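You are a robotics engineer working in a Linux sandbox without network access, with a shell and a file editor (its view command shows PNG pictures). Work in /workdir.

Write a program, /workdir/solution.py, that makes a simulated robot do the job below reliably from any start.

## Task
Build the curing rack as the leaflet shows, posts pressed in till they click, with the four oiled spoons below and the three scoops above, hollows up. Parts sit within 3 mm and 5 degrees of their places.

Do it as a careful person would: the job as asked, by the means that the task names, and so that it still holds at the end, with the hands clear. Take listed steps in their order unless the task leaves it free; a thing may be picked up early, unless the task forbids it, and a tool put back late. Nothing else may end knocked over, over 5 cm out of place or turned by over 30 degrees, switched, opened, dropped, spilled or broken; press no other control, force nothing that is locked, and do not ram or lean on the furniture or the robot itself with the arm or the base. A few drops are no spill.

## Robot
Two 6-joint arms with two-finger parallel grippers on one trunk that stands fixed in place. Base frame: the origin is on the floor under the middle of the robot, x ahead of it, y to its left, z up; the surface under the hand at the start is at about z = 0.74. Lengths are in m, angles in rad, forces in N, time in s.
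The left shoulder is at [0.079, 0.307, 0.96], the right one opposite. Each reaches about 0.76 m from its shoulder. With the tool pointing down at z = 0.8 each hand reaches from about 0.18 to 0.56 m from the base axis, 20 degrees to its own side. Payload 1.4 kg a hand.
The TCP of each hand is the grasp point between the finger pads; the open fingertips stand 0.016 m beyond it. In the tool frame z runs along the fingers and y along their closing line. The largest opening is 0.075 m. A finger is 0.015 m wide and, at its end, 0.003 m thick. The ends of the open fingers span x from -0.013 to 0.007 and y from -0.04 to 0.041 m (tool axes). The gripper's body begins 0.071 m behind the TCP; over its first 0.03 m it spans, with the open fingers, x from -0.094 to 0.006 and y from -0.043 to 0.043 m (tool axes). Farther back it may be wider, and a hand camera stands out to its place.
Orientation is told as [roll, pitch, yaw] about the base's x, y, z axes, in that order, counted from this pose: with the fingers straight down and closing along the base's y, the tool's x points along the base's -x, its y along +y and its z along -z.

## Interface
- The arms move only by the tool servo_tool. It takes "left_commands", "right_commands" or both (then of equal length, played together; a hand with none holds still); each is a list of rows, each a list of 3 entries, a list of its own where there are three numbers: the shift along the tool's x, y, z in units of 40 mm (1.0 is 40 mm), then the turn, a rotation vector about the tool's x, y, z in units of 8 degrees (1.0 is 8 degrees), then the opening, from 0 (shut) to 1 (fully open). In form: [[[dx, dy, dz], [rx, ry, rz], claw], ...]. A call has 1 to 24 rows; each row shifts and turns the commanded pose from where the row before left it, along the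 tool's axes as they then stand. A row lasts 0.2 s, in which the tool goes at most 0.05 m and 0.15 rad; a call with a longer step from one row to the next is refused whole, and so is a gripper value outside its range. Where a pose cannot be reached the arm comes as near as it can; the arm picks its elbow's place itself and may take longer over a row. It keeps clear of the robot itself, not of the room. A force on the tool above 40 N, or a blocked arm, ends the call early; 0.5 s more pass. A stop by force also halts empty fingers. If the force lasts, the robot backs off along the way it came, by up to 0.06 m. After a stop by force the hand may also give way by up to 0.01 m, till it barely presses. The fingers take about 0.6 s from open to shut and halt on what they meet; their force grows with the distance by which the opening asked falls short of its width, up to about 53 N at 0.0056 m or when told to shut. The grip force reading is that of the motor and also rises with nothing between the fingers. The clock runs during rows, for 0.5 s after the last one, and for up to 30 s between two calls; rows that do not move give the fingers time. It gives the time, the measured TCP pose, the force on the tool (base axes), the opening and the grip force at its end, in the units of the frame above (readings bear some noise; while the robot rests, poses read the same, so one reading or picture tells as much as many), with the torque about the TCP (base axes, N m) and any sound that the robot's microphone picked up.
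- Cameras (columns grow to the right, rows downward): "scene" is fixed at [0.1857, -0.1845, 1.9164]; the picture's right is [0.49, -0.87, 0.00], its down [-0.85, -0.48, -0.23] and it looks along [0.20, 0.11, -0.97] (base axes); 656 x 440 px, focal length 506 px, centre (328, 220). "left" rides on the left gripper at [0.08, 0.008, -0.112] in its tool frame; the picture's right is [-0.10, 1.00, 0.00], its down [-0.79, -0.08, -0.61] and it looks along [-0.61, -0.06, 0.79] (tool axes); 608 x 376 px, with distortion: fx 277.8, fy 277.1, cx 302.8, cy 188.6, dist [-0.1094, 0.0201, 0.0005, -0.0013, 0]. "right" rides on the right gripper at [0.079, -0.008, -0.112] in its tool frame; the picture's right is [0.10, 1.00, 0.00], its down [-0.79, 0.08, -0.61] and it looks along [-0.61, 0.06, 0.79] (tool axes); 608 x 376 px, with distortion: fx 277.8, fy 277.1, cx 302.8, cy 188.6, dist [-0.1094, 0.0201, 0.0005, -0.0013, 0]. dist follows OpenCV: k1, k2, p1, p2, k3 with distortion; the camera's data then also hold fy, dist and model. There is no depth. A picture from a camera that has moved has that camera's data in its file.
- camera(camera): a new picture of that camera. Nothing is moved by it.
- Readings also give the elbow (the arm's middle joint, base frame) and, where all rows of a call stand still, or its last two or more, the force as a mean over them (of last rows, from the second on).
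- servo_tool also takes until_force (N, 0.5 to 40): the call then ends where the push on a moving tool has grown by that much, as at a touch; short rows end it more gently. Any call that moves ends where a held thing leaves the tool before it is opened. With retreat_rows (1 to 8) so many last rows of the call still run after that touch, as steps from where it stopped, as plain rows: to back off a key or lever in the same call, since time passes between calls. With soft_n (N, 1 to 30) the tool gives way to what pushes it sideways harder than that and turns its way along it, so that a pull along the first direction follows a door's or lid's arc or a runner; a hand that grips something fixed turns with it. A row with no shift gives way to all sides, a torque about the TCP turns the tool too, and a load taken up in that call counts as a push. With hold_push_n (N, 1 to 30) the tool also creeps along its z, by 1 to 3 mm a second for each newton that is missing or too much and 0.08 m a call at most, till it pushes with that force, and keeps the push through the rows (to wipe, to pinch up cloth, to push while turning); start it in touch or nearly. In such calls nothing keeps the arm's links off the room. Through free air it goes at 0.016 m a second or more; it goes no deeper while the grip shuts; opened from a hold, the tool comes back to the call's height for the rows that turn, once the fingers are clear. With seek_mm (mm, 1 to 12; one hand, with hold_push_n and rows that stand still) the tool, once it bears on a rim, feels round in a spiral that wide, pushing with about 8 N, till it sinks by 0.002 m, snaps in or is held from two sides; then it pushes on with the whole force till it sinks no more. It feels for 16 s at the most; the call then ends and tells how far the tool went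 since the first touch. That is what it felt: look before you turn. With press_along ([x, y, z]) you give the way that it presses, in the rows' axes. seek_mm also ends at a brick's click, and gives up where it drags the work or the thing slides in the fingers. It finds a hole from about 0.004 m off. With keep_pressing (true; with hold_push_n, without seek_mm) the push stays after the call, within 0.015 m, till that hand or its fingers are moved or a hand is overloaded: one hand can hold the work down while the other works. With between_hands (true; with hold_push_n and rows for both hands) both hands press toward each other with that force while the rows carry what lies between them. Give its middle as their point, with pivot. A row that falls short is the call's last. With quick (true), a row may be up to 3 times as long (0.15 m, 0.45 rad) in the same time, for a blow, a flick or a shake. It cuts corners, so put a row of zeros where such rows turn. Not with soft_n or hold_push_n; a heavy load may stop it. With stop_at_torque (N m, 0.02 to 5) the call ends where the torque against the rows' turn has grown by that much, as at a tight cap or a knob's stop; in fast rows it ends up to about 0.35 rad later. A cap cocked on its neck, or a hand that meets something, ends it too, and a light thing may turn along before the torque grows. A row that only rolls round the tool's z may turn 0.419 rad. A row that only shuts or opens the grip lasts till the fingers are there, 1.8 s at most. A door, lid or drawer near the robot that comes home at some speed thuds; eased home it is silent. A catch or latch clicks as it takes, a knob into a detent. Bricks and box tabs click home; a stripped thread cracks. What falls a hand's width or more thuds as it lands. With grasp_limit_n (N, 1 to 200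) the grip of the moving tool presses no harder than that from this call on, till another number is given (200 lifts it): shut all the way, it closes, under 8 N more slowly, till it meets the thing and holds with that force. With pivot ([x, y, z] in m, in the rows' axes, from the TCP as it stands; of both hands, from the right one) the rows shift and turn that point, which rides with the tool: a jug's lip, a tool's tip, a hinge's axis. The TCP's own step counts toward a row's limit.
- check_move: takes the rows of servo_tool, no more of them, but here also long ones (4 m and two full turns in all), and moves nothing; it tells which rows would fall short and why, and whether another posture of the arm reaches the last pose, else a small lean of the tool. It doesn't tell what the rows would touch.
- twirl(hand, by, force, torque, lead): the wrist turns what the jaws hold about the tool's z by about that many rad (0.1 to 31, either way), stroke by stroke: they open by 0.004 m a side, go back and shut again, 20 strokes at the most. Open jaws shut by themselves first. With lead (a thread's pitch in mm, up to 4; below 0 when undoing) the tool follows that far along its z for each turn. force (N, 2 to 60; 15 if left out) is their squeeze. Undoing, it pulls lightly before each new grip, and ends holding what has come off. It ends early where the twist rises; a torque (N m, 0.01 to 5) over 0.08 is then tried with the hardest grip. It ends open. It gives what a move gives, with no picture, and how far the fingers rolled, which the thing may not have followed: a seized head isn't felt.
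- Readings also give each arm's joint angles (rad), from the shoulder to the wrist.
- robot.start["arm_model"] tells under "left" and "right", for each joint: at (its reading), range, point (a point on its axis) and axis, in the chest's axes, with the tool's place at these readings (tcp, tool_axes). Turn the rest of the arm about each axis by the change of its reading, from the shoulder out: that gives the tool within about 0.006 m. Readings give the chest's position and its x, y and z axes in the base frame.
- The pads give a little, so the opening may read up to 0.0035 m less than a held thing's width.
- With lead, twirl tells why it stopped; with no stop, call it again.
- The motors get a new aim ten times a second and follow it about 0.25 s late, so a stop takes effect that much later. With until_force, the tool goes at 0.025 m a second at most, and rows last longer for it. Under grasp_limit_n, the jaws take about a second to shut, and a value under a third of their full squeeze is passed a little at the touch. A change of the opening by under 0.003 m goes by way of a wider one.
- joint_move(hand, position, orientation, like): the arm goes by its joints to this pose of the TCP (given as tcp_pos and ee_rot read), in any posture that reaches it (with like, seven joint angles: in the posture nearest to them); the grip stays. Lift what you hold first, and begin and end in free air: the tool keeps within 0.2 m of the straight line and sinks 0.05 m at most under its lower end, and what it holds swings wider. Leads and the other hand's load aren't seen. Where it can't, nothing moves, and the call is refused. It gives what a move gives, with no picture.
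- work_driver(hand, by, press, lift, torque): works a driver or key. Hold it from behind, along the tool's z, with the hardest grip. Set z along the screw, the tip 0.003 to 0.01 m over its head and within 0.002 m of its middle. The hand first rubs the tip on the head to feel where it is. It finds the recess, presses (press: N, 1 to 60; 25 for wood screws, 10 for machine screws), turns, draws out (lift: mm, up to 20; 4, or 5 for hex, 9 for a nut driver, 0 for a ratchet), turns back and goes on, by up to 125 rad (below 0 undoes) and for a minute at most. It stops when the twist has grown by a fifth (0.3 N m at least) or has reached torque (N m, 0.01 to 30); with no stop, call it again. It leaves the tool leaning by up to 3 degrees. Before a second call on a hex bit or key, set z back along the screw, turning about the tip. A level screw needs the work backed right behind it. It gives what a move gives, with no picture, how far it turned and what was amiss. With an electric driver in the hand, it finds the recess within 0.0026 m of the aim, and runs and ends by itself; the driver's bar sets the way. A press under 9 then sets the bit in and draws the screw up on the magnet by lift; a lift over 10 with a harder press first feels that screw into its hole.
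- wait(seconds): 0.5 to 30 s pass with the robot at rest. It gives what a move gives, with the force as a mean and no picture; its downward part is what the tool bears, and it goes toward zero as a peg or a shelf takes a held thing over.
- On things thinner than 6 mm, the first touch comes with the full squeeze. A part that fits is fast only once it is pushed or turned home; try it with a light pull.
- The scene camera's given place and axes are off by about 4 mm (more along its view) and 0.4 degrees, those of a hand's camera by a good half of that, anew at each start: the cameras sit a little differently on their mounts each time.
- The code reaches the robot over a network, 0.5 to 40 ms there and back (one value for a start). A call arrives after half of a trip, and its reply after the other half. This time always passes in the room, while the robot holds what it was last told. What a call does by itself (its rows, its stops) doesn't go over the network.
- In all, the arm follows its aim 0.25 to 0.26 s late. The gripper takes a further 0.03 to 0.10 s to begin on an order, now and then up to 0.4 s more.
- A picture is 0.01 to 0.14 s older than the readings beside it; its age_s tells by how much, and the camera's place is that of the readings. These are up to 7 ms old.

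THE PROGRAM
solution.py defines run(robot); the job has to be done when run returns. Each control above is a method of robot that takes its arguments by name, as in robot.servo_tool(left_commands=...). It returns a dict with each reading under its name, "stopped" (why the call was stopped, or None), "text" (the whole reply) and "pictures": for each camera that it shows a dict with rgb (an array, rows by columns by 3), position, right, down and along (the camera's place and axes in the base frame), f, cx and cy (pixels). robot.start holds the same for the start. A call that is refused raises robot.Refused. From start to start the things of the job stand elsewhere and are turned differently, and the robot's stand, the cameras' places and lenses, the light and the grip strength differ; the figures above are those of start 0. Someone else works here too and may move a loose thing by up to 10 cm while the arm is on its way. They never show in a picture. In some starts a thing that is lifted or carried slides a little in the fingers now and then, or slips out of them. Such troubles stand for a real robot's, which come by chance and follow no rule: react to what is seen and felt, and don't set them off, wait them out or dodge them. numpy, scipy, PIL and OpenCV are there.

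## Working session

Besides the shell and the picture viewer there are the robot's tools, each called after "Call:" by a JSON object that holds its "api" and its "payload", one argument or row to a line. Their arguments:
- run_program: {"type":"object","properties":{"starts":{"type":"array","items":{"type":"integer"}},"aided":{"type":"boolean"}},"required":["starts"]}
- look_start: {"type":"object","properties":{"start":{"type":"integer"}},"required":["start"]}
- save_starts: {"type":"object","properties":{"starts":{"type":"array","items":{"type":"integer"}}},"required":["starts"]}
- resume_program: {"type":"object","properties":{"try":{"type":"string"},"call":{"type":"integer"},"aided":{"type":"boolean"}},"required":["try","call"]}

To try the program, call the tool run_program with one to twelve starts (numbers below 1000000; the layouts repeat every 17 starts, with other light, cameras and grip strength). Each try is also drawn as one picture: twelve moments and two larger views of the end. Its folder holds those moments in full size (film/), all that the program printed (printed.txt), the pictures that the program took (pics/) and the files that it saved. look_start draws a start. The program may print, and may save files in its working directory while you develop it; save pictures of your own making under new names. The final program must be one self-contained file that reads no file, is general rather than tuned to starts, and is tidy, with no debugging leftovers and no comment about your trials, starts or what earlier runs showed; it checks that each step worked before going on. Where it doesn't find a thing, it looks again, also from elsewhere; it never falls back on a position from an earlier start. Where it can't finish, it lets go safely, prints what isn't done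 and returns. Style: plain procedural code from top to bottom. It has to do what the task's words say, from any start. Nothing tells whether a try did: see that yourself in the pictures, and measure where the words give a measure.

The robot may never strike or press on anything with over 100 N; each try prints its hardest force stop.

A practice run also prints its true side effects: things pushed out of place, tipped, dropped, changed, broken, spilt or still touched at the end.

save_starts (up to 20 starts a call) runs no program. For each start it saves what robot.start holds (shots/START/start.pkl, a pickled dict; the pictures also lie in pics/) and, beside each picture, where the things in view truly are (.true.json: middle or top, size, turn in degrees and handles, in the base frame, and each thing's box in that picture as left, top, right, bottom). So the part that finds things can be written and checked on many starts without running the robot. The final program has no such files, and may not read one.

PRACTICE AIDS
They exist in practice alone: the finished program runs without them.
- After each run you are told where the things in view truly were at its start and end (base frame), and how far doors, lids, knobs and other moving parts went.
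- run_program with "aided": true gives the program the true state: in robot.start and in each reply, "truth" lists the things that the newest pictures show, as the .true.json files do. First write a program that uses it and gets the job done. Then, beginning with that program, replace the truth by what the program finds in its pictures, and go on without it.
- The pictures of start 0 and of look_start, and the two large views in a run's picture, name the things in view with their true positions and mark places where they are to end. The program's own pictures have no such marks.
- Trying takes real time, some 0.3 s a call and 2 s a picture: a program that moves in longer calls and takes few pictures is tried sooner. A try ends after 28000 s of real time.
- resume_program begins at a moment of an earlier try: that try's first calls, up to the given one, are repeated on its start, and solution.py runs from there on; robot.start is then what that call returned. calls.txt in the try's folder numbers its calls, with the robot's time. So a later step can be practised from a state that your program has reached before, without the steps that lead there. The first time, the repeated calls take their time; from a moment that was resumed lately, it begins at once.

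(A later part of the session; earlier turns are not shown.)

```bash
cd /workdir; cat src/55_plan.py src/60_move.py
```

```text
# ---------------------------------------------------------------- planning
#
# Arms and what they carry are covered with balls (x, y, z, radius), other things with boxes.

def finger_balls():
    levels = np.array(FINGER)[::-1]
    balls = []
    for z in (14.1, 9, 4, -2, -9, -17, -26, -36, -47, -58):
        front, back, inner, outer = [np.interp(z, levels[:, 0], column) for column in levels[:, 1:].T]
        radius = (outer - inner) / 2
        count = int((back - front - 2 * radius) / max(7, 1.4 * radius)) + 2
        balls += [(x, inner + radius, z, radius) for x in np.linspace(front + radius, back - radius, count)]
    return np.array(balls)


def thing_balls(kind):
    shape = SHAPES[kind]
    cells = np.unique((shape["points"] // 9).astype(int), axis=0, return_index=True)[1]
    return np.c_[shape["points"][cells], np.ones(len(cells))]


FINGER_BALLS = finger_balls()
BODY_BALLS = np.array([(x, y, z, 15) for x in (-82, -57, -31, -6) for y in (-31, -10, 10, 31) for z in (-74, -92)]
                      + [(-44, 0, -115, 35), (-44, 0, -145, 37), (-44, 0, -170, 42), (85, 0, -119, 25),
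                         (60, 0, -128, 16), (35, 0, -132, 16), (10, 0, -132, 16)], float)
FOREARM_BALLS = np.array([(-60, 0, z, 42) for z in (65, 125, 185, 245)], float)
LOAD_BALLS = {kind: thing_balls(kind) for kind in STOCK}
AMPLE = 30.0
REGRIP_COST = 12
STEADY_ELBOW = 1.0


def room(state, points, radii, ignore):
    """How far balls keep from things and obstacles, and how far they keep above table and board."""
    flat, radii = points.reshape(-1, 3), np.broadcast_to(radii, points.shape[:-1]).ravel()
    field = state["field"]
    cells = np.clip(((flat - np.r_[MAP_CORNER, 0]) / FIELD_CELL + 0.5).astype(int), 0, np.array(field.shape) - 1)
    gap, floor = field[tuple(cells.T)] - radii, flat[:, 2] - radii
    columns, reach = np.ascontiguousarray(flat.T), radii + AMPLE
    for thing in state["things"]:
        if any(thing is other or thing["parent"] is other for other in ignore):
            continue
        pose, boxes = world_pose(thing), SHAPES[thing["kind"]]["boxes"]
        corners = apply(pose, block(boxes[:, 0].min(0), boxes[:, 1].max(0)))
        near = np.flatnonzero(columns[2] - reach < corners[:, 2].max())
        for axis in (1, 0):
            values = columns[axis, near]
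            near = near[(values + reach[near] > corners[:, axis].min()) & (values - reach[near] < corners[:, axis].max())]
        if thing["kind"] == "board":
            over = depth_in("board", pose, flat[near] * [1, 1, 0] + [0, 0, 9]) < radii[near] + 3
            floor[near] -= BOARD_TOP * over
        elif len(near):
            gap[near] = np.minimum(gap[near], depth_in(thing["kind"], pose, flat[near]) - radii[near])
    return np.minimum(gap, AMPLE).reshape(points.shape[:-1]).min(-1), floor.reshape(points.shape[:-1]).min(-1)


def clearance(state, tool, angles, opening, ignore=(), load=None):
    """The room that an arm has in each of the postures (true angles), with its load if one is given."""
    frames = joint_frames(true_base(tool), angles)
    finger = FINGER_BALLS + [0, opening / 2, 0, 0]
    groups = [(frames[6], np.vstack([finger, finger * [1, -1, 1, 1], BODY_BALLS])), (frames[2], FOREARM_BALLS)]
    if load is not None:
        groups.append((frames[6] @ load["pose"], LOAD_BALLS[load["kind"]]))
    points = np.concatenate([apply(frame, balls[:, :3]) for frame, balls in groups], -2)
    return room(state, points, np.concatenate([balls[:, 3] for _, balls in groups]), (tool,) + tuple(ignore))


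def reach_for(tool, poses):
    """True joint angles for tool poses, and their slack; the elbow's counts less as the arm straightens."""
    angles, slack = joint_angles(true_base(tool), poses)
    readings = angles - tool["errors"][:6]
    inside = np.minimum((readings - JOINT_LOW) * [1, 1, 0.4, 1, 1, 1], JOINT_HIGH - readings).min(-1)
    return angles, np.where(slack < -0.03, slack, inside)


def strain(tool, poses, rise):
    """The cost of standing at tool poses and of rising from there; infinite where out of reach."""
    angles, slack = reach_for(tool, poses)
    slack = np.minimum(slack, reach_for(tool, shift(z=rise) @ poses)[1] + 0.02)
    cost = 60 * np.maximum(0.25 - slack, 0) ** 2 + 4 * (1 + poses[..., 2, 2]) + 0.1 * angles[..., 5] ** 2
    for place in tool["barred"]:
        cost = cost + 40 * (length(poses[..., :3, 3] - place) < 50)
    return angles, np.where(slack > 0.05, cost, np.inf)


def rate(state, tool, poses, rise, opening, ignore=(), sunk=0.0):
    """The cost of tool poses with their strain and the room that they leave once the other arm is parked."""
    angles, cost = strain(tool, poses, rise)
    ignore += (state["tools"][OTHER[tool["hand"]]],)
    flat = cost.reshape(-1)
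    usable = np.flatnonzero(flat < np.inf)
    for i in range(0, len(usable), 400):
        chunk = usable[i:i + 400]
        gap, floor = clearance(state, tool, angles.reshape(-1, 6)[chunk], opening, ignore)
        flat[chunk] += np.where((gap > 1.2) & (floor > 0.3 - sunk), 0.2 * np.maximum(7 - gap, 0) ** 2, np.inf)
    return flat.reshape(cost.shape)


def closing_width(kind, pose, nearest):
    """The opening at which the fingers meet a thing, of their length from tool z = nearest on."""
    levels = np.array(FINGER)[::-1]
    x, y, z = apply(inverse(pose), SHAPES[kind]["points"]).T
    front, back, inner = [np.interp(z, levels[:, 0], column) for column in levels[:, 1:4].T]
    between = (x > front) & (x < back) & (z > nearest) & (z < levels[-1, 0])
    return 2 * (abs(y) - inner)[between].max(initial=0)


def grip_table(kind):
    """The ways to hold a kind of thing: tool poses in its axes, with costs, widths and symmetries."""
    tilts, yaws, spins = (-25, -12, 0, 10, 20, 30, 38, 45), (0,), (0, 180)
    if kind == "post":
        tilts, spins = (-10, 0, 10, 20, 30, 40, 50, 65, 80, 95), range(0, 360, 15)
        pinches = [(0, z, None, cost) for z, cost in ((45, 2), (62, 0.5), (76, 0), (88, 0.5))]
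    elif kind == "spacer":
        pinches, spins = [(0, 14, 3, 0), (0, 18, 10, 1.5)], range(0, 360, 15)
    elif kind in COMBS:
        pinches = [(x, 9, 2, (x / 35) ** 2) for x in range(-100, 101, 20)]
    else:
        places, middle = {"spoon": ((-72, -56, -40, -25, -12, -1, 5, 11), 5), "scoop": ((-45, -35, -26, -18, -11), -10)}[kind]
        pinches = [(x, 6, tip, cost + ((x - middle) / 28) ** 2) for x in places for tip, cost in ((-3, 0), (1.3, 1))]
        yaws, spins = (0, 180), (0,)
    grips = []
    for x, z, tip, cost in pinches:
        for yaw, tilt in zip(*grid(yaws, tilts)):
            depth = 10 if tip is None else (z - tip - 5 * abs(np.sin(tilt * DEG))) / np.cos(tilt * DEG)
            pose = aim(x, 0, z, yaw, tilt) @ shift(-1, 0, depth - FINGER[0][0])
            width = closing_width(kind, pose, 3)
            if closing_width(kind, pose, -60) < width + 1.5:
                grips.append((pose, shift(x, 0, z), cost, max(width, 19 * (kind in CARVED))))
    poses, centres, costs, widths = map(np.array, zip(*grips))
    return dict(poses=poses, centres=centres, costs=costs, widths=widths, spins=turn(2, np.array(spins) * DEG))


GRIPS = {kind: grip_table(kind) for kind in ("post", "spacer", "spoon", "scoop") + COMBS}
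SQUARE = [(0, 0, 8, 0), (0, 0, 5, 2)]
SKEWED = {"comb": [(0, r, 8, 5 + (r / 6) ** 2) for r in (-18, -10, 10, 18)],
          "carved": [(0, r, 8, 4 + (r / 18) ** 2) for r in (-45, -30, -15, 15, 30, 45)]
          + [(y, 0, 8 + abs(y) / 3, 6 + (y / 14) ** 2) for y in (-42, -30, -17, 17, 30, 42)]}


def pick_choices(state, hand, thing, skewed):
    """For each way to hold a thing: the cost of picking it up, and the best approach to it.

    An approach may be skewed (yaw, roll, room beside the fingers, cost): the fingers turn the thing square.
    """
    kind, pose = thing["kind"], world_pose(thing)
    grips, tool = GRIPS[kind], state["tools"][hand]
    family = "comb" if kind in COMBS else "carved" if SHAPES[kind]["material"] == PALE else None
    best, picks = np.full(len(grips["costs"]), np.inf), [None] * len(grips["costs"])
    for yaw, roll, spare, extra in SQUARE + skewed * SKEWED.get(family, []):
        opening = grips["widths"].max() + 2 * spare
        skew = grips["centres"] @ turn(2, yaw * DEG) @ turn(0, roll * DEG) @ inverse(grips["centres"])
        poses = pose @ grips["spins"] @ (skew @ grips["poses"])[:, None]
        poses = shift(z=abs(poses[..., 2, 1]) * opening / 2 * (roll != 0)) @ poses
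        costs = rate(state, tool, poses, 60, opening) + (grips["costs"] + extra)[:, None]
        for i in np.flatnonzero(costs.min(1) < best):
            spin = costs[i].argmin()
            best[i] = costs[i, spin]
            picks[i] = dict(hand=hand, thing=thing, grip=inverse(pose) @ poses[i, spin], spin=grips["spins"][spin],
                            pinch=grips["centres"][i, :3, 3], opening=opening, width=grips["widths"][i],
                            skewed=bool(yaw or roll))
    return best + state["random"].uniform(0, 3 * thing["failures"], len(best)), picks


def put_poses(kind, goal, grips):
    """The tool poses, for each grip and each symmetry, that leave a thing at goal."""
    return goal[..., None, None, :, :] @ GRIPS[kind]["spins"] @ grips[:, None]


def put_costs(state, hand, thing, goal, grips, sunk=0.0):
    """For each grip and symmetry the cost of putting a thing at a goal."""
    kind, tool = thing["kind"], state["tools"][hand]
    poses = put_poses(kind, goal_pose(goal), grips)
    costs = rate(state, tool, poses, goal["entry"] + 15, GRIPS[kind]["widths"].max() + 7, (thing,), sunk)
    angles = reach_for(tool, poses)[0]
    if goal["parent"]:
        costs = costs + 60 * np.maximum(STEADY_ELBOW - angles[..., 2], 0) ** 2
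    if goal.get("press"):
        frames = joint_frames(true_base(tool), angles)
        for joint in (3, 4):
            arm = goal_pose(goal)[:3, 3] - frames[joint][..., :3, 3]
            costs = costs + (np.cross(frames[joint][..., :3, JOINT_AXES[joint]], arm)[..., 2] / 50) ** 2
    return costs


def goal_pose(goal):
    return goal["pose"] if goal["parent"] is None else world_pose(goal["parent"]) @ goal["pose"]


def table_spots(state, thing):
    """Goals on the table at which a thing has room around it."""
    kind = thing["kind"]
    turns = {"spacer": [0], "post": [0], "spoon": range(0, 360, 30), "scoop": range(0, 360, 30)}.get(kind, range(0, 180, 15))
    x, y, yaw = grid(np.arange(230, 560, 25), np.arange(-400, 401, 30), turns)
    poses = shift(x, y) @ turn(2, yaw * DEG)
    points = apply(poses, block(SHAPES[kind]["low"], SHAPES[kind]["high"]))
    cells = np.clip(((points[..., :2] - MAP_CORNER) / FIELD_CELL[0]).astype(int), 0, np.array(state["table"].shape) - 1)
    poses = poses[(state["table"][cells[..., 0], cells[..., 1]] > 15).all(1)]
    for stride in (8, 1):
        balls = LOAD_BALLS[kind][::stride]
        gap, floor = room(state, apply(poses, balls[:, :3]), 14.0, (thing,) + tuple(state["tools"].values()))
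        poses = poses[(gap > 0) & (floor > balls[:, 2].min() - 14.5)]
    return [dict(kind=kind, parent=None, pose=pose, entry=0, threaded=False) for pose in poses]


def free_spots(state, thing, goal):
    """Goals at which a thing can be left for a while: a post in a hole, a comb also between the posts."""
    kind, board = thing["kind"], state["board"]
    if kind == "post":
        spots = [dict(goal, pose=shift(u, v, POST_SEAT), press=False) for u, v in POST_SPOTS]
        return [spot for spot in spots if occupant(state, spot, 15) is None]
    spots = table_spots(state, thing)
    if kind in COMBS and not any(t["parent"] is board for t in things_of(state, "spoon")):
        spots += [dict(goal, pose=shift(u, 0, BOARD_TOP), entry=25, threaded=False) for u in (-50, 0, 50)]
    return spots


def occupant(state, goal, within):
    """The thing of a goal's kind that stands about there, if any."""
    for thing in things_of(state, goal["kind"]):
        if length(world_pose(thing)[:3, 3] - goal_pose(goal)[:3, 3]) < within and not in_hand(thing):
            return thing
    return None


def plan_stopover(state, thing, goal, ways):
    """The best place to put a thing down so that a new grip reaches its goal.

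    Ways are (hand, grips, their costs) for the first leg. Gives (cost, way, grip's index, spot).
    """
    kind, grips = thing["kind"], GRIPS[thing["kind"]]
    last = {hand: put_costs(state, hand, thing, goal, grips["poses"]).min(1) + grips["costs"] for hand in SIDE}
    spots = free_spots(state, thing, goal)
    spots = [spots[i] for i in state["random"].permutation(len(spots))[:500]]

    def shortlist(grip_poses, costs, count):
        chosen = np.argsort(costs)[:count]
        chosen = chosen[costs[chosen] < np.inf]
        return grip_poses[chosen], costs[chosen], chosen

    def rough(hand, grip_poses, costs):
        grip_poses, costs, _ = shortlist(grip_poses, costs, 60 // len(grips["spins"]) + 2)
        poses = put_poses(kind, np.array([goal_pose(spot) for spot in spots]), grip_poses)
        return (strain(state["tools"][hand], poses, 40)[1] + costs[:, None]).min((1, 2), initial=np.inf)

    def fine(hand, spot, grip_poses, costs, sunk):
        grip_poses, costs, chosen = shortlist(grip_poses, costs, 60)
        if not len(chosen):
            return np.inf, None
        costs = costs + put_costs(state, hand, thing, spot, grip_poses, sunk).min(1)
        return costs.min(), chosen[costs.argmin()]

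    if not spots:
        return np.inf, None, None, None
    if spots[0]["entry"] == 0:
        tips = apply(grips["poses"], FINGER_BALLS[:3, :3])[..., 2].min(1)
        last = {hand: np.where(tips > 1, costs, np.inf) for hand, costs in last.items()}
        ways = [(hand, poses, np.where((len(poses) == 1) | (apply(poses, FINGER_BALLS[:3, :3])[..., 2].min(1) > 1),
                                       costs, np.inf)) for hand, poses, costs in ways]
    guess = np.min([rough(*way) for way in ways], 0) + np.min([rough(h, grips["poses"], last[h]) for h in SIDE], 0)
    best = (np.inf, None, None, None)
    for count, i in enumerate(np.argsort(guess)[:40]):
        if guess[i] >= best[0] or count > 10 and best[0] < np.inf:
            break
        onward = min(fine(hand, dict(spots[i], entry=50), grips["poses"], last[hand], 0)[0] for hand in SIDE)
        for way in ways * int(onward < best[0]):
            cost, index = fine(way[0], spots[i], way[1], way[2], 4 * (len(way[1]) == 1))
            if cost + onward < best[0]:
                best = (cost + onward, way, index, spots[i])
    return best


def plan_fetch(state, things, goals):
    """Chooses a thing for the first goal, with an eye on the later ones, and how to pick it up."""
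    kind, grips = goals[0]["kind"], GRIPS[goals[0]["kind"]]
    puts = [{hand: put_costs(state, hand, things[0], goal, grips["poses"]).min(1) for hand in SIDE} for goal in goals]
    choices, direct = [], np.zeros((len(goals), len(things)))
    for j, thing in enumerate(things):
        for skewed in (False, True):
            picks = {hand: pick_choices(state, hand, thing, skewed) for hand in SIDE}
            easiest = min(picks[hand][0].min() for hand in SIDE)
            if easiest < 8:
                break
        choices.append(picks)
        direct[:, j] = [min(min((picks[hand][0] + put[hand]).min() for hand in SIDE), easiest + 25, 1e3) for put in puts]
    rows, columns = linear_sum_assignment(direct)
    for j in sorted(range(len(things)), key=lambda j: (j not in columns[rows == 0], direct[0, j])):
        picks = choices[j]
        cost, hand = min(((picks[hand][0] + puts[0][hand]).min(), hand) for hand in SIDE)
        choice = picks[hand][1][(picks[hand][0] + puts[0][hand]).argmin()]
        if cost > REGRIP_COST + 4 and direct[0, j] < 1e3:
            detour, way, index, _ = plan_stopover(state, things[j], goals[0],
                                                  [(hand, grips["poses"], picks[hand][0]) for hand in SIDE])
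            if detour + REGRIP_COST < cost:
                return dict(picks[way[0]][1][index], cost=detour, direct=False)
        if cost < np.inf:
            return dict(choice, cost=cost, direct=True)
    return None


def job_steps(board):
    """The leaflet's steps as lists of goals. Entry is the height over its place at which a part engages."""
    def goals(kind, poses, entry):
        return [dict(kind=kind, parent=board, pose=pose, entry=entry, press=kind == "post",
                     threaded=kind not in CARVED)
                for pose in poses]

    post_top, lengthwise = POST_SEAT + POST_LENGTH, turn(2, 90 * DEG)
    spots = sorted(POST_SPOTS, key=lambda spot: spot[0])
    return [goals("post", [shift(u, v, POST_SEAT) for u, v in spots], BOARD_TOP - POST_SEAT),
            goals("spoon bowl comb", [shift(0, 39, 18)], post_top - 18),
            goals("spoon handle comb", [shift(0, -39, 18)], post_top - 18),
            goals("spoon", [shift(u, -17.5, 32) @ lengthwise for u in SPOON_SPOTS[::-1]], 9),
            goals("spacer", [shift(u, v, 40) for u, v in spots], post_top - 40),
            goals("scoop bowl comb", [shift(0, 39, 66)], post_top - 66),
            goals("scoop handle comb", [shift(0, -39, 66)], post_top - 66),
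            goals("scoop", [shift(u, 9.5, 80) @ lengthwise for u in SCOOP_SPOTS[::-1]], 9)]


# ---------------------------------------------------------------- moving the arms

STIFFNESS = np.array([360, 360, 360, 10, 10, 10]) * 1000.0
SWEEP = np.array([500, 500, 400, 280, 200, 120])
STILL = [[0.0, 0.0, 0.0], [0.0, 0.0, 0.0]]
SAFE_GAP = 14.0
PARK = {hand: aim(260, 340 * side, 280, 10 * side, 10) for hand, side in SIDE.items()}


def call(state, hand, rows, **options):
    """Sends rows to one arm and takes the readings. Tells whether they ran to their end."""
    tool = state["tools"][hand]
    for i in range(0, len(rows), 24):
        reply = state["robot"].servo_tool(**{hand + "_commands": rows[i:i + 24]}, **options)
        take_readings(state, reply)
        listen(state, reply)
        barred = "out of reach" in reply["text"]
        if reply["stopped"] or barred:
            tool.update(command=read_pose(reply, hand), aim=tool["angles"])
            tool["barred"] += [tool["pose"][:3, 3]] * barred
            return False
    return True


def drive(state, hand, postures, pace, free=True, **options):
    """Moves an arm through postures, at most pace mm a row. Tells whether nothing stopped it.

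    In free air the move is reckoned from where the arm stands, which makes up for its lag;
    in touch with something, from where it was last sent.
    """
    tool = state["tools"][hand]
    path = [tool["angles"] if free else tool["aim"]]
    for posture in postures:
        angles = readings_for(tool, posture)
        path += list(np.linspace(path[-1], angles, int(abs(angles - path[-1]).max() / 0.02) + 2)[1:])
    path = np.array(path)
    poses = joint_frames(tool["base"], path)[-1]
    turns = Rotation.from_matrix((inverse(poses[:-1]) @ poses[1:])[:, :3, :3]).magnitude()
    effort = np.maximum(length(np.diff(poses[:, :3, 3], axis=0)) / pace, turns / min(0.135, pace / 200))
    effort = np.r_[0, np.cumsum(effort + 1e-9)]
    speeds = np.ones(int(effort[-1]) + 3)
    speeds[[1, -2, 0, -1]] = 0.7, 0.7, 0.3, 0.3
    marks = np.r_[0, np.cumsum(speeds)] / speeds.sum() * effort[-1]
    poses = joint_frames(tool["base"], np.stack([np.interp(marks, effort, joint) for joint in path.T], -1))[-1]
    poses[:, :3, :3] = poses[:, :3, :3] @ (poses[0, :3, :3].T @ tool["command"][:3, :3])
    steps = [twist_of(step) for step in inverse(poses[:-1]) @ poses[1:]]
    rows = [[list(s[:3] / 40), list(s[3:] / (8 * DEG)), tool["claw"]] for s in steps]
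    tool.update(command=poses[-1], aim=path[-1])
    return call(state, hand, rows + [STILL + [tool["claw"]]], **options)


def set_claw(state, hand, opening, **options):
    tool = state["tools"][hand]
    tool["claw"] = float(np.clip(opening / 75, 0, 1))
    return call(state, hand, [STILL + [tool["claw"]]] * 2, **options)


def straight(tool, start, end):
    """The postures along a straight line between two tool poses, as far as it is within reach."""
    twist = twist_of(inverse(start) @ end)
    count = int(max(length(twist[:3]) / 7, length(twist[3:]) / 0.04)) + 1
    angles, slack = reach_for(tool, np.array([start @ motion(twist * k / count) for k in range(count + 1)]))
    within = np.logical_and.accumulate(slack >= min(slack[0] - 0.002, 0.02))
    return angles[within]


def working_point(tool):
    """The point in the tool's axes whose place matters most: the foot of its load, if it has one."""
    return tool["held"]["pose"][:3, 3] if tool["held"] else np.zeros(3)


def slide(state, hand, pose, pace=15.0, free=True, **options):
    """Moves the tool along a straight line. Tells whether nothing stopped it."""
    tool = state["tools"][hand]
    start = joint_frames(true_base(tool), true_angles(tool) + (not free) * (tool["aim"] - tool["angles"]))[-1]
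    postures = straight(tool, start, pose)
    return drive(state, hand, postures[min(1, len(postures) - 1):], pace, free, **options)


def nudge(state, hand, offset, spin=(0, 0, 0), pace=5.0):
    """Shifts the working point from where it stands, and turns the tool about it."""
    tool = state["tools"][hand]
    point = tool["pose"] @ shift(*working_point(tool))
    change = shift(*point[:3, 3]) @ motion(np.r_[offset, spin]) @ shift(*-point[:3, 3])
    return slide(state, hand, change @ tool["pose"], pace)


def lower(state, hand, pose):
    """Goes straight down to the height of a tool pose. Keeping the tool's attitude keeps it on the line."""
    return nudge(state, hand, miss(state["tools"][hand], pose) * [0, 0, -1], pace=3.5)


def miss(tool, pose):
    """How far the working point is from where it would be at a tool pose."""
    return ((tool["pose"] - pose) @ np.r_[working_point(tool), 1])[:3]


def askew(tool, pose, leeway=1.0):
    """How far the tool is turned from a pose, about those of the table's axes where it is too far."""
    turned = twist_of(tool["pose"] @ inverse(pose))[3:]
    long_load = tool["held"] is not None and tool["held"]["kind"] in COMBS
    return turned * (abs(turned) > leeway * DEG * np.array([1.3, 1.3, 0.45 if long_load else 1.3]))


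def aligned(tool, pose, within, leeway=1.0):
    return length(miss(tool, pose) * [1, 1, 0.5]) < within * leeway and not askew(tool, pose, leeway).any()


def settle(state, hand, pose, within):
    """Corrects the tool's place in small moves till it is aligned with a pose.

    The joints stick and then jump, so a move makes up for only a share of the miss.
    The share grows along an axis in which the arm doesn't yield.
    """
    tool = state["tools"][hand]
    if length(miss(tool, pose)) > 6 or askew(tool, pose, 2).any():
        slide(state, hand, pose, 5)
    axes, shares, last = turn(2, tool["angles"][0])[:3, :3], np.full(3, 0.5), np.zeros(3)
    for _ in range(10):
        off = miss(tool, pose) @ axes
        shares = np.select([off * last > 0.6 * last ** 2, off * last < 0], [np.minimum(1.5 * shares, 1.3), 0.4], shares)
        last = off
        if aligned(tool, pose, within) or not nudge(state, hand, -axes @ (shares * off), -0.8 * askew(tool, pose)):
            break


def swing(start, end):
    return np.linspace(start, end, int(abs(end - start) @ SWEEP / 22) + 2)


def margins(state, tool, postures):
    """The least room that the arm and its load have in each posture."""
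    opening = tool["opening"] if tool["held"] else 75 * tool["claw"]
    return np.minimum(*clearance(state, tool, postures, opening, load=tool["held"]))


def ways_out(state, tool, pose):
    """Paths from a tool pose to open space: straight up, then lifting the shoulder."""
    column = straight(tool, pose, shift(z=180) @ pose)
    rooms = margins(state, tool, column)
    fine = np.logical_and.accumulate(rooms >= min(rooms[0] - 3, 6))
    ways = []
    for top in sorted({min(i, fine.sum() - 1) for i in (0, 4, 9, 16, 26)}):
        for lift in (0, 0.15, 0.35, 0.6):
            arc = swing(column[top], column[top] - [0, lift, 0, 0, 0, 0])[1:]
            gaps = margins(state, tool, arc)
            if gaps[-1] >= SAFE_GAP and gaps.min() >= min(rooms[top] - 0.5, SAFE_GAP):
                ways.append(np.vstack([column[:top + 1], arc]))
    return ways


def plan_route(state, tool, pose):
    """Postures that take the arm and its load to a tool pose with room to spare, or None."""
    def span(*postures):
        return length(np.diff(np.vstack(postures), axis=0) * SWEEP).sum()

    def clear(start, end):
        return margins(state, tool, swing(start, end)).min() >= SAFE_GAP

    outs, ins = ways_out(state, tool, tool["pose"]), [way[::-1] for way in ways_out(state, tool, pose)]
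    pairs = sorted(((out, back) for out in outs for back in ins), key=lambda pair: span(*pair))
    for out, back in pairs[:12] + pairs[12::max(1, len(pairs) // 40)]:
        if clear(out[-1], back[0]):
            return np.vstack([out, back])
    for _ in range(150 * bool(pairs)):
        out, back = pairs[state["random"].integers(len(pairs))]
        via = (out[-1] + back[0]) / 2 + state["random"].normal(0, 0.35, 6) - [0, 0.3, 0, 0, 0, 0]
        if reach_for(tool, joint_frames(true_base(tool), via)[-1])[1] > 0.1 and clear(out[-1], via) and clear(via, back[0]):
            return np.vstack([out, via, back])
    return None


def travel(state, hand, pose, opening=None):
    """Takes an arm to a tool pose, after parking the other one. Tells whether it got there."""
    tool = state["tools"][hand]
    if pose is not PARK[hand] and length(state["tools"][OTHER[hand]]["pose"][:3, 3] - PARK[OTHER[hand]][:3, 3]) > 40:
        travel(state, OTHER[hand], PARK[OTHER[hand]])
    if opening is not None:
        tool["claw"] = min(opening / 75, 1)
    route = plan_route(state, tool, pose)
    if route is None:
        return False
    tight = np.flatnonzero(margins(state, tool, route) >= SAFE_GAP)[-1]
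    if drive(state, hand, route[1:tight + 1], 28.0 if tool["held"] else 40.0) and drive(state, hand, route[tight:], 15.0):
        return length(tool["pose"][:3, 3] - pose[:3, 3]) < 12
    if holds(state, hand):
        look(state, hand, [tool["held"]])
    return False


def photograph(state, hand):
    reply = state["robot"].camera(camera=hand)
    listen(state, reply)
    return new_view(state, hand, reply["pictures"][hand])
```

```bash
cd /workdir; cat src/70_watch.py src/80_handle.py src/90_run.py
```

```text
# ---------------------------------------------------------------- keeping track

DRIFT_SIGMA = np.array([0.1, 0.1, 0.05, 0.03 * DEG, 0.03 * DEG, 0.05 * DEG])
NUDGE_SIGMA = np.array([5, 5, 0.05, 0.02 * DEG, 0.02 * DEG, 4 * DEG])
TUMBLE_SIGMA = np.array([4, 4, 3, 6 * DEG, 6 * DEG, 5 * DEG])
GRIP_SIGMA = np.array([0.7, 0.3, 0.8, 0.7 * DEG, 1 * DEG, 1 * DEG])
SLIP_SIGMA = np.array([5, 0.3, 5, 1.5 * DEG, 9 * DEG, 1.5 * DEG])
SURVEY = {
    "left": [(440, 40, 190, 60, -20), (440, 40, 230, -30, 15), (480, 160, 230, -120, -20),
             (400, 460, 230, -30, 0), (240, 460, 230, -30, -20), (360, 460, 280, 30, 15),
             (440, 400, 280, 60, 15), (400, 340, 280, 120, -20)],
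    "right": [(360, 40, 230, -60, -20), (480, -260, 190, 90, -20), (400, -260, 280, 120, -20),
              (280, -380, 280, 30, 15), (280, -320, 230, 0, -10), (480, -320, 280, 0, 15),
              (400, -380, 280, -60, 15), (400, -380, 280, -120, -20)]}
OUTLOOKS = aim(*grid(np.arange(200, 561, 45), np.arange(-560, 561, 70), (130, 190, 250),
                     np.arange(-120, 121, 30), (-20, 0, 20)))


def middle_of(thing):
    shape = SHAPES[thing["kind"]]
    return apply(world_pose(thing), (shape["low"] + shape["high"])[None] / 2)[0]


def allow_for_a_move(state, thing, size=1.0):
    """Loosens a thing in the ways in which it can have moved."""
    if in_hand(thing):
        loosen(state, thing, size * SLIP_SIGMA, thing["parent"]["pose"])
    else:
        flat = thing["parent"] is None and thing["kind"] not in CARVED and thing["pose"][2, 2] > 0.999
        loosen(state, thing, size * (NUDGE_SIGMA if flat else TUMBLE_SIGMA), shift(*middle_of(thing)))


def forget(state, thing):
    state["lost"].append(middle_of(thing) * [1, 1, 0])
    remove_thing(state, thing)


def holds(state, hand):
    """Whether the hand still has its load; if not, the load counts as lost."""
    tool = state["tools"][hand]
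    if tool["held"] and tool["opening"] < 4:
        forget(state, tool["held"])
        tool["held"] = None
    return tool["held"] is not None


def measure_moved(state, thing, view):
    """Fits a thing as having moved; a load that fits badly is also tried as swung round.

    Gives the best fit and the pose that it begins from.
    """
    start, tries = thing["pose"], []
    for angle in (0, -12, 12, -25, 25, -40, 40):
        thing["pose"] = turn(1, angle * DEG) @ start
        tries.append((measure(state, thing, view, size_sigma=0.012 * in_hand(thing)), thing["pose"]))
        if not in_hand(thing) or support_of(tries[-1][0]) > 0.7:
            break
    thing["pose"] = start
    return max(tries, key=lambda entry: support_of(entry[0]))


def support_of(fit):
    return fit["support"] if fit else 0


def reconsider(state, thing, view):
    """Decides whether a thing has stayed, has moved a little or is gone. Gives how well it fits."""
    carved_load = in_hand(thing) and thing["kind"] in CARVED
    stayed, covariance = measure(state, thing, view, size_sigma=0.04 * carved_load), state["covariance"].copy()
    allow_for_a_move(state, thing)
    moved, start = measure_moved(state, thing, view)
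    if support_of(moved) > max(0.55, support_of(stayed) + 0.13) and moved["shown"] > 60:
        thing["pose"] = start
        accept(state, moved)
        ground(state, thing)
    else:
        state["covariance"] = covariance
        if support_of(stayed) > 0.45:
            accept(state, stayed)
    support = max(support_of(stayed), support_of(moved))
    if thing is state["board"]:
        return support if stayed and stayed["shown"] > 200 else None
    like, unlike = presence(state, thing, view)
    if unlike > max(15, like) and support < 0.55 and not in_hand(thing) and not thing["fast"]:
        forget(state, thing)
    return support


def look(state, hand, focus=()):
    """Takes a picture and brings the estimate in line with it.

    A thing that fits badly, or is in focus, is also tried as having moved.
    """
    tool, board, view = state["tools"][hand], state["board"], photograph(state, hand)
    camera = world_pose(tool["camera"])
    shown = []
    for thing, pose in stage(state, view):
        if thing["slot"] is not None and thing["kind"] != "leaflet":
            points = apply(inverse(camera) @ pose, SHAPES[thing["kind"]]["points"])
            size = (in_picture(view, project(view, points), 3) / length(points) * (length(points) < 520)).sum()
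            if size > 0.05:
                shown.append((-size, len(shown), thing))
    for finger in tool["fingers"] * (tool["opening"] > 55):
        fit = measure(state, finger, view)
        if support_of(fit) > 0.45:
            accept(state, fit)
    doubtful, rack_stands = [], False
    for _, _, thing in sorted(shown):
        loosen(state, thing, DRIFT_SIGMA * (0.3 if thing["fast"] or in_hand(thing) else 1))
        fit = None if is_among(thing, focus) or in_hand(thing) else measure(state, thing, view)
        if support_of(fit) > 0.6 and fit["surprise"] < 20:
            accept(state, fit)
            rack_stands |= is_among(board, (thing, thing["parent"])) and fit["shown"] > 100
        elif is_among(thing, focus) or in_hand(thing) or fit and fit["shown"] > 60 and not thing["fast"]:
            doubtful.append(thing)
    board["adrift"] &= not rack_stands
    for thing in sorted(doubtful, key=lambda t: t["parent"] is not None):
        if is_among(thing, state["things"]) and not (thing["parent"] is board and board["adrift"]):
            support = reconsider(state, thing, view)
            if thing is board and support is not None:
                board["adrift"] = support < 0.4 and not rack_stands
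    return view


def look_at(state, point, count, distance=260.0, focus=()):
    """Pictures of a point from several sides, by whichever hand sees it best."""
    options = []
    for hand, tool in state["tools"].items():
        eyes = OUTLOOKS @ tool["mount"]
        x, y, z = apply(inverse(eyes), point[None])[:, 0].T
        x, y, sight = x / np.maximum(z, 1), y / np.maximum(z, 1), point - eyes[:, :3, 3]
        costs = (x / 0.5) ** 2 + ((y + 0.25) / 0.2) ** 2 + ((length(sight) - distance) / 70) ** 2
        costs += 8 * (1 + unit(sight)[:, 2]) + 2 * (length(tool["pose"][:3, 3] - PARK[hand][:3, 3]) < 40)
        costs += 0.5 * strain(tool, OUTLOOKS, 0)[1] + length(OUTLOOKS[:, :3, 3] - tool["pose"][:3, 3]) / 300
        costs += state["random"].uniform(0, 1, len(costs))
        best = np.argsort(costs)[:200]
        best = best[costs[best] < np.inf]
        best = best[margins(state, tool, reach_for(tool, OUTLOOKS[best])[0]) >= SAFE_GAP] if len(best) else best
        options += [[costs[i], hand, OUTLOOKS[i], unit(sight[i])] for i in best]
    views = []
    for _ in range(min(count + 3, len(options))):
        _, hand, pose, sight = min(options, key=lambda option: option[0])
        for option in options:
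            option[0] += 8 * np.exp(-(length(option[3] - sight) / 0.4) ** 2) + 2 * (option[1] != hand)
        if travel(state, hand, pose, None if state["tools"][hand]["held"] else 75):
            views.append(look(state, hand, focus))
        if len(views) == count:
            break
    return views


def survey(state):
    """Pictures of the whole table, taken from high above it."""
    views = []
    for hand, places in SURVEY.items():
        tool = state["tools"][hand]
        for pose in [aim(*place) for place in places]:
            if "field" in state:
                if travel(state, hand, pose, None if tool["held"] else 75):
                    views.append(look(state, hand))
            else:
                drive(state, hand, [reach_for(tool, pose)[0]], 45)
                views.append(photograph(state, hand))
        if "field" not in state:
            drive(state, hand, [reach_for(tool, PARK[hand])[0]], 45)
    return views


def identify(state, views):
    """Finds a board that was moved, and the missing things, in some views."""
    if state["board"]["adrift"] and find_board(state, views, 2):
        state["board"]["adrift"] = False
    if missing(state) and views:
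        find_parts(state, views, True)
    take_readings(state, state["reply"])


def look_for(state, kind):
    """Looks for lost things where they were last, and all over the table if one of a kind stays missing."""
    views = []
    spots = state["lost"] + [middle_of(state["board"])] * int(state["board"]["adrift"])
    for i, spot in enumerate(spots):
        if all(length(spot - earlier) > 80 for earlier in spots[:i]):
            views += look_at(state, spot, 3, 330)
    state["lost"] = []
    identify(state, views)
    if (state["board"]["adrift"] or kind in missing(state)) and state["surveys"] < 4:
        state["surveys"] += 1
        identify(state, views + survey(state))


# ---------------------------------------------------------------- handling parts

HOVER = 4.0
COMB_SWING_SIGMA = np.array([0.5, 0, 1, 0, 4 * DEG, 0])


def squared(kind, pose, pinch):
    """The pose in the tool that a thing takes as the fingers shut on it at pinch (in its own axes)."""
    if kind in ("post", "spacer"):
        pose = pose @ turn(2, np.arctan2(-pose[1, 0], pose[1, 1]))
    across = pose[:3, 1] * np.sign(pose[1, 1])
    axis = np.cross(across, [0, 1, 0])
    point = apply(pose, pinch[None])[0]
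    turned = motion(np.r_[0, 0, 0, unit(axis) * np.arcsin(min(length(axis), 1))])
    return shift(point[0], 0, point[2]) @ turned @ shift(*-point) @ pose


def rise(state, hand, least):
    """Goes straight up out of a contact by at least so much, and on till the hand and its load are clear."""
    tool = state["tools"][hand]
    start = tool["pose"]
    column = straight(tool, start, shift(z=130) @ start)
    heights = joint_frames(true_base(tool), column)[-1][:, 2, 3] - start[2, 3]
    clear = (heights >= least) & (margins(state, tool, column) > 9)
    height = heights[clear.argmax()] if clear.any() else min(heights[-1], least + 60)
    slide(state, hand, shift(z=3) @ start, 8, False)
    slide(state, hand, shift(z=height) @ start, 12, False)


def pick(state, choice):
    """Picks a thing up. Tells whether the hand holds it."""
    hand, thing = choice["hand"], choice["thing"]
    tool, kind, planned = state["tools"][hand], thing["kind"], world_pose(thing)
    carved = kind in CARVED

    def grasp(height):
        return shift(z=height) @ world_pose(thing) @ choice["grip"]

    def still_there():
        look(state, hand, [thing])
        change = twist_of(inverse(planned @ choice["grip"]) @ grasp(0))
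        return is_among(thing, state["things"]) and length(change / np.repeat([6, 12 * DEG], 3)) < 1

    top = apply(planned, SHAPES[kind]["corners"])[:, 2].max()
    height = min(top + 30 - grasp(0)[2, 3], 60)
    if not travel(state, hand, grasp(height), choice["opening"]) or not still_there():
        return False
    slide(state, hand, grasp(height - 5))
    if slide(state, hand, grasp(0), until_force=24) and still_there() and length(miss(tool, grasp(0))) < 8:
        settle(state, hand, grasp(0), 1.5)
        set_claw(state, hand, 0)
        if tool["opening"] > 4 and abs(tool["opening"] - choice["width"]) < 6:
            pose = squared(kind, inverse(tool["pose"]) @ world_pose(thing), choice["pinch"])
            set_pose(state, thing, tool["pose"] @ pose, tool, GRIP_SIGMA, tool["pose"])
            if carved or choice["skewed"]:
                loosen(state, thing, np.array([0.5, 0.5, 1.5, 6 * DEG, 2 * DEG, 2 * DEG]) if carved else GRIP_SIGMA)
            tool["held"], thing["fast"] = thing, False
        else:
            set_claw(state, hand, choice["opening"])
            allow_for_a_move(state, thing)
    rise(state, hand, 30 if tool["held"] else height)
    if holds(state, hand):
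        look(state, hand, [thing])
    return holds(state, hand)


def carry_pose(tool, goal, height):
    """The tool pose that has the load so high over a goal."""
    return shift(z=height) @ goal_pose(goal) @ inverse(tool["held"]["pose"])


def height_over(thing, goal):
    """How high a thing is over a goal; for a comb, at its higher end."""
    ends = np.array([[-122, 0, 0], [122, 0, 0]]) * (thing["kind"] in COMBS)
    return apply(world_pose(thing), ends)[:, 2].max() - goal_pose(goal)[2, 3]


def line_up(state, hand, goal, height):
    """Looks and corrects till the load hangs at a height over a goal. Tells whether it does."""
    tool = state["tools"][hand]
    within = {"spacer": 1.2, "spoon": 0.9}.get(goal["kind"], 0.7) if goal["parent"] else 3.0
    for attempt in range(5):
        if not holds(state, hand):
            return False
        look(state, hand, [tool["held"], state["board"]])
        pose = carry_pose(tool, goal, height)
        if state["board"]["adrift"] or reach_for(tool, pose)[1] < 0.02 or length(miss(tool, pose)[:2]) > 25:
            return False
        if aligned(tool, pose, within, 1.1 + 0.3 * attempt):
            return True
        settle(state, hand, pose, within)
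    return False


def feel(state, hand, goal):
    """How high the load is over a goal while it may be bearing on something, which bends the arm."""
    tool = state["tools"][hand]
    unsettle(state, tool, size=4)
    if tool["held"]["kind"] in COMBS:
        loosen(state, tool["held"], COMB_SWING_SIGMA, tool["pose"])
    look(state, hand, [tool["held"], state["board"]])
    unsettle(state, tool)
    return height_over(tool["held"], goal)


def engage(state, hand, goal):
    """Gets a post into its hole, or a comb or spacer onto the posts. Tells whether it is in."""
    tool = state["tools"][hand]
    thing, entry = tool["held"], goal["entry"]
    stages = {"post": [(8, 2.5)], "spacer": [(11, 5)]}.get(goal["kind"], [(10, 4.5), (22, 12)])
    for attempt in range(6):
        aimed = dict(goal, pose=shift(*state["random"].normal(0, 1.2 * (attempt > 1), 2)) @ goal["pose"])
        allow_for_a_move(state, thing, 0.15)
        if not line_up(state, hand, aimed, entry + HOVER):
            return False
        snaps = state["snaps"]
        for depth, enough in stages:
            lower(state, hand, carry_pose(tool, aimed, entry - depth))
            if not holds(state, hand):
                return False
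            if state["snaps"] == snaps and feel(state, hand, goal) > entry - enough:
                break
        else:
            return True
        if thing["kind"] == "post":
            allow_for_a_move(state, thing, 0.3)
            touch(state, thing, world_pose(thing)[:3, 3], BOARD_TOP)
            look(state, hand)
        slide(state, hand, carry_pose(tool, aimed, max(height_over(thing, goal), entry)), 5, False)
        slide(state, hand, carry_pose(tool, aimed, entry + 12), 8, False)
    return False


def press(state, hand, goal):
    """Pushes the post in the hand home with growing force, keeping it upright, till it clicks."""
    tool, snaps = state["tools"][hand], state["snaps"]
    for forces in ((7, 11, 15, 19, 23), (14, 21, 27, 33)):
        angles = reach_for(tool, carry_pose(tool, goal, POST_TRAVEL - 1))[0]
        give = levers(joint_frames(true_base(tool), angles), goal_pose(goal)[:3, 3])[:, 2] / STIFFNESS
        for force in forces:
            if not drive(state, hand, [angles - force * give], 10, False) or state["snaps"] > snaps:
                break
        if not holds(state, hand):
            break
        drive(state, hand, [reach_for(tool, carry_pose(tool, goal, 0))[0]], 10, False)
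        if state["snaps"] > snaps or feel(state, hand, goal) > goal["entry"] - 2.5:
            break


def plug(state, hand, goal):
    """Sets the post in the hand into a hole and, if the goal says so, presses it home. Tells whether it is in."""
    tool, snaps = state["tools"][hand], state["snaps"]
    if not engage(state, hand, goal):
        return False
    slide(state, hand, carry_pose(tool, goal, POST_TRAVEL), 8, False)
    if holds(state, hand) and goal["press"] and state["snaps"] == snaps:
        press(state, hand, goal)
    if not holds(state, hand):
        return False
    tool["held"]["fast"] = state["snaps"] > snaps
    return tool["held"]["fast"] or feel(state, hand, goal) < goal["entry"] - 2.5


def thread(state, hand, goal):
    """Slides the comb or spacer in the hand down the posts. Tells whether it is on them."""
    tool = state["tools"][hand]
    if not engage(state, hand, goal):
        return False
    for _ in range(3):
        slide(state, hand, carry_pose(tool, goal, 0), 8, False, until_force=24)
        if not holds(state, hand):
            return False
        height = feel(state, hand, goal)
        if height < 8:
            tool["held"]["fast"] = True
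            break
        slide(state, hand, carry_pose(tool, goal, height), 5, False)
    return holds(state, hand)


def lay(state, hand, goal):
    """Lowers the thing in the hand onto the table, the board or its notches. Tells whether it is down."""
    tool = state["tools"][hand]
    bedded = goal["parent"] and goal["kind"] in CARVED
    if not line_up(state, hand, goal, goal["entry"] + HOVER):
        return False
    for _ in range(3):
        if bedded:
            lower(state, hand, carry_pose(tool, goal, 3.5))
            if not line_up(state, hand, goal, 3.5):
                return False
        lower(state, hand, carry_pose(tool, goal, 0))
        if not bedded or not holds(state, hand) or length(miss(tool, carry_pose(tool, goal, 0))[:2]) < 1.2:
            break
    return holds(state, hand) and feel(state, hand, goal) < 9


def put(state, hand, goal):
    """Sets the thing in the hand down at a goal and lets go. Tells whether it did."""
    tool = state["tools"][hand]
    thing = tool["held"]
    if not travel(state, hand, carry_pose(tool, goal, goal["entry"] + 14)) or not holds(state, hand):
        return False
    if not (plug if thing["kind"] == "post" else thread if goal["threaded"] else lay)(state, hand, goal):
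        if tool["held"] and height_over(thing, goal) < goal["entry"] + 2:
            rise(state, hand, 20)
        return False
    pose, sigma = goal_pose(goal), np.repeat([0.4, 0.5 * DEG] if thing["fast"] else [1.2, 2 * DEG], 3)
    if not goal["threaded"]:
        pose = shift(*(world_pose(thing) - pose)[:2, 3]) @ pose
        sigma[[2, 4]] = 0.4, 0.5 * DEG
    elif not thing["fast"]:
        pose = shift(z=POST_TRAVEL) @ pose if thing["kind"] == "post" else world_pose(thing)
    set_claw(state, hand, tool["opening"] + 10)
    tool["held"] = None
    set_pose(state, thing, pose, goal["parent"], sigma)
    if goal["parent"]:
        loosen(state, state["board"], NUDGE_SIGMA / 4)
    rise(state, hand, 35)
    look(state, hand, [thing, state["board"]])
    return True


def deliver(state, hand, goal):
    """Takes the thing in the hand to its goal, or to a stopover if this grip won't do."""
    tool = state["tools"][hand]
    thing, reluctance = tool["held"], 0
    for _ in range(6):
        if state["board"]["adrift"]:
            look_for(state, None)
        if not holds(state, hand):
            return
        grip, place = inverse(thing["pose"])[None], goal
        costs = put_costs(state, hand, thing, goal, grip, 4)[0]
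        if costs.min() + reluctance > REGRIP_COST + 8:
            cost, _, _, spot = plan_stopover(state, thing, goal, [(hand, grip, np.zeros(1))])
            if cost + REGRIP_COST < costs.min() + reluctance:
                place, costs = spot, put_costs(state, hand, thing, spot, grip, 4)[0]
        if costs.min() == np.inf:
            break
        costs += state["random"].uniform(0, min(reluctance, 4), len(costs))
        if put(state, hand, dict(place, pose=place["pose"] @ GRIPS[thing["kind"]]["spins"][costs.argmin()])):
            return
        reluctance += 12
    set_aside(state, hand)


def set_aside(state, hand):
    """Puts the load down on any free spot of the table."""
    tool = state["tools"][hand]
    for _ in range(3):
        if not holds(state, hand):
            return
        thing = tool["held"]
        spots = table_spots(state, thing)
        spots = [spots[i] for i in state["random"].permutation(len(spots))[:60]]
        costs = [put_costs(state, hand, thing, spot, inverse(thing["pose"])[None], 4)[0] for spot in spots]
        if spots and np.min(costs) < np.inf:
            i, spin = np.unravel_index(np.argmin(costs), np.shape(costs))
            put(state, hand, dict(spots[i], pose=spots[i]["pose"] @ GRIPS[thing["kind"]]["spins"][spin]))
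    if holds(state, hand):
        slide(state, hand, shift(z=-lowest_point(thing["kind"], world_pose(thing))[2]) @ tool["pose"], until_force=18)
        set_claw(state, hand, tool["opening"] + 15)
        forget(state, thing)
        tool["held"] = None
        rise(state, hand, 60)


# ---------------------------------------------------------------- the job

def misplacement(thing, goal):
    """How far a thing is from sitting at a goal: the distance of its middle, and the angle in degrees."""
    shape, offsets = SHAPES[goal["kind"]], inverse(goal_pose(goal) @ GRIPS[goal["kind"]]["spins"]) @ world_pose(thing)
    angles = Rotation.from_matrix(offsets[:, :3, :3]).magnitude()
    offset, middle = offsets[angles.argmin()], (shape["low"] + shape["high"]) / 2
    angle = np.arccos(min(offset[2, 2], 1)) if goal["kind"] in ("post", "spacer") else angles.min()
    return length(apply(offset, middle[None])[0] - middle), angle / DEG


def is_done(state, goal):
    """Whether a part sits at a goal. Parts on the posts cannot be off by a little, so they get more leeway."""
    thing = occupant(state, goal, 15)
    if thing is None or goal["kind"] == "post":
        return bool(thing and thing["fast"])
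    distance, angle = misplacement(thing, goal)
    limits = np.array([4.5, 9] if goal["threaded"] else [2.1, 4.2]) * (1 + 0.15 * thing["failures"])
    return distance < limits[0] and angle < limits[1]


def do_step(state, goals):
    """Puts the parts of one step of the leaflet in place and checks them. Tells whether they all sit well."""
    kind = goals[0]["kind"]
    for _ in range(3 * len(goals) + 6):
        if state["lost"] or state["board"]["adrift"] or kind in missing(state):
            look_for(state, kind)
        if all(is_done(state, goal) for goal in goals):
            parts = [occupant(state, goal, 15) for goal in goals]
            look_at(state, np.mean([middle_of(part) for part in parts], 0), 1 if goals[0]["threaded"] else 2, focus=parts)
        waiting = [goal for goal in goals if not is_done(state, goal)]
        if not waiting:
            for part in parts:
                part["fast"] = True
            return True
        waiting.sort(key=lambda goal: kind == "post" or occupant(state, goal, 15) is None)
        settled = [occupant(state, goal, 15) for goal in goals if is_done(state, goal)]
        things = [thing for thing in things_of(state, kind) if not is_among(thing, settled)]
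        if occupant(state, waiting[0], 15):
            things = [occupant(state, waiting[0], 15)]
            things[0]["failures"] += 1
        choice = plan_fetch(state, things, waiting) if things else None
        if choice is None:
            for thing in things[:2]:
                look_at(state, middle_of(thing), 2, 200, [thing])
        elif pick(state, choice):
            deliver(state, choice["hand"], waiting[0])
        else:
            choice["thing"]["failures"] += 1
    return False


def run(robot):
    state = new_state(robot)
    steps = job_steps(state["board"])
    for hand, tool in state["tools"].items():
        drive(state, hand, [reach_for(tool, PARK[hand])[0]], 45)
    views = survey(state)
    if not take_stock(state, views):
        views = survey(state)
        if not take_stock(state, views):
            print("Nothing is done: the board was not found.")
            return
    if missing(state):
        find_parts(state, views, True)
    map_obstacles(state, views)
    take_readings(state, state["reply"])
    for goals in steps:
        if not do_step(state, goals):
            break
    for hand in SIDE:
        travel(state, hand, PARK[hand])
    undone = [goal["kind"] for goals in steps for goal in goals if not is_done(state, goal)]
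    print("Not in place: " + ", ".join(undone) + "." if undone else "The rack is built.")
```

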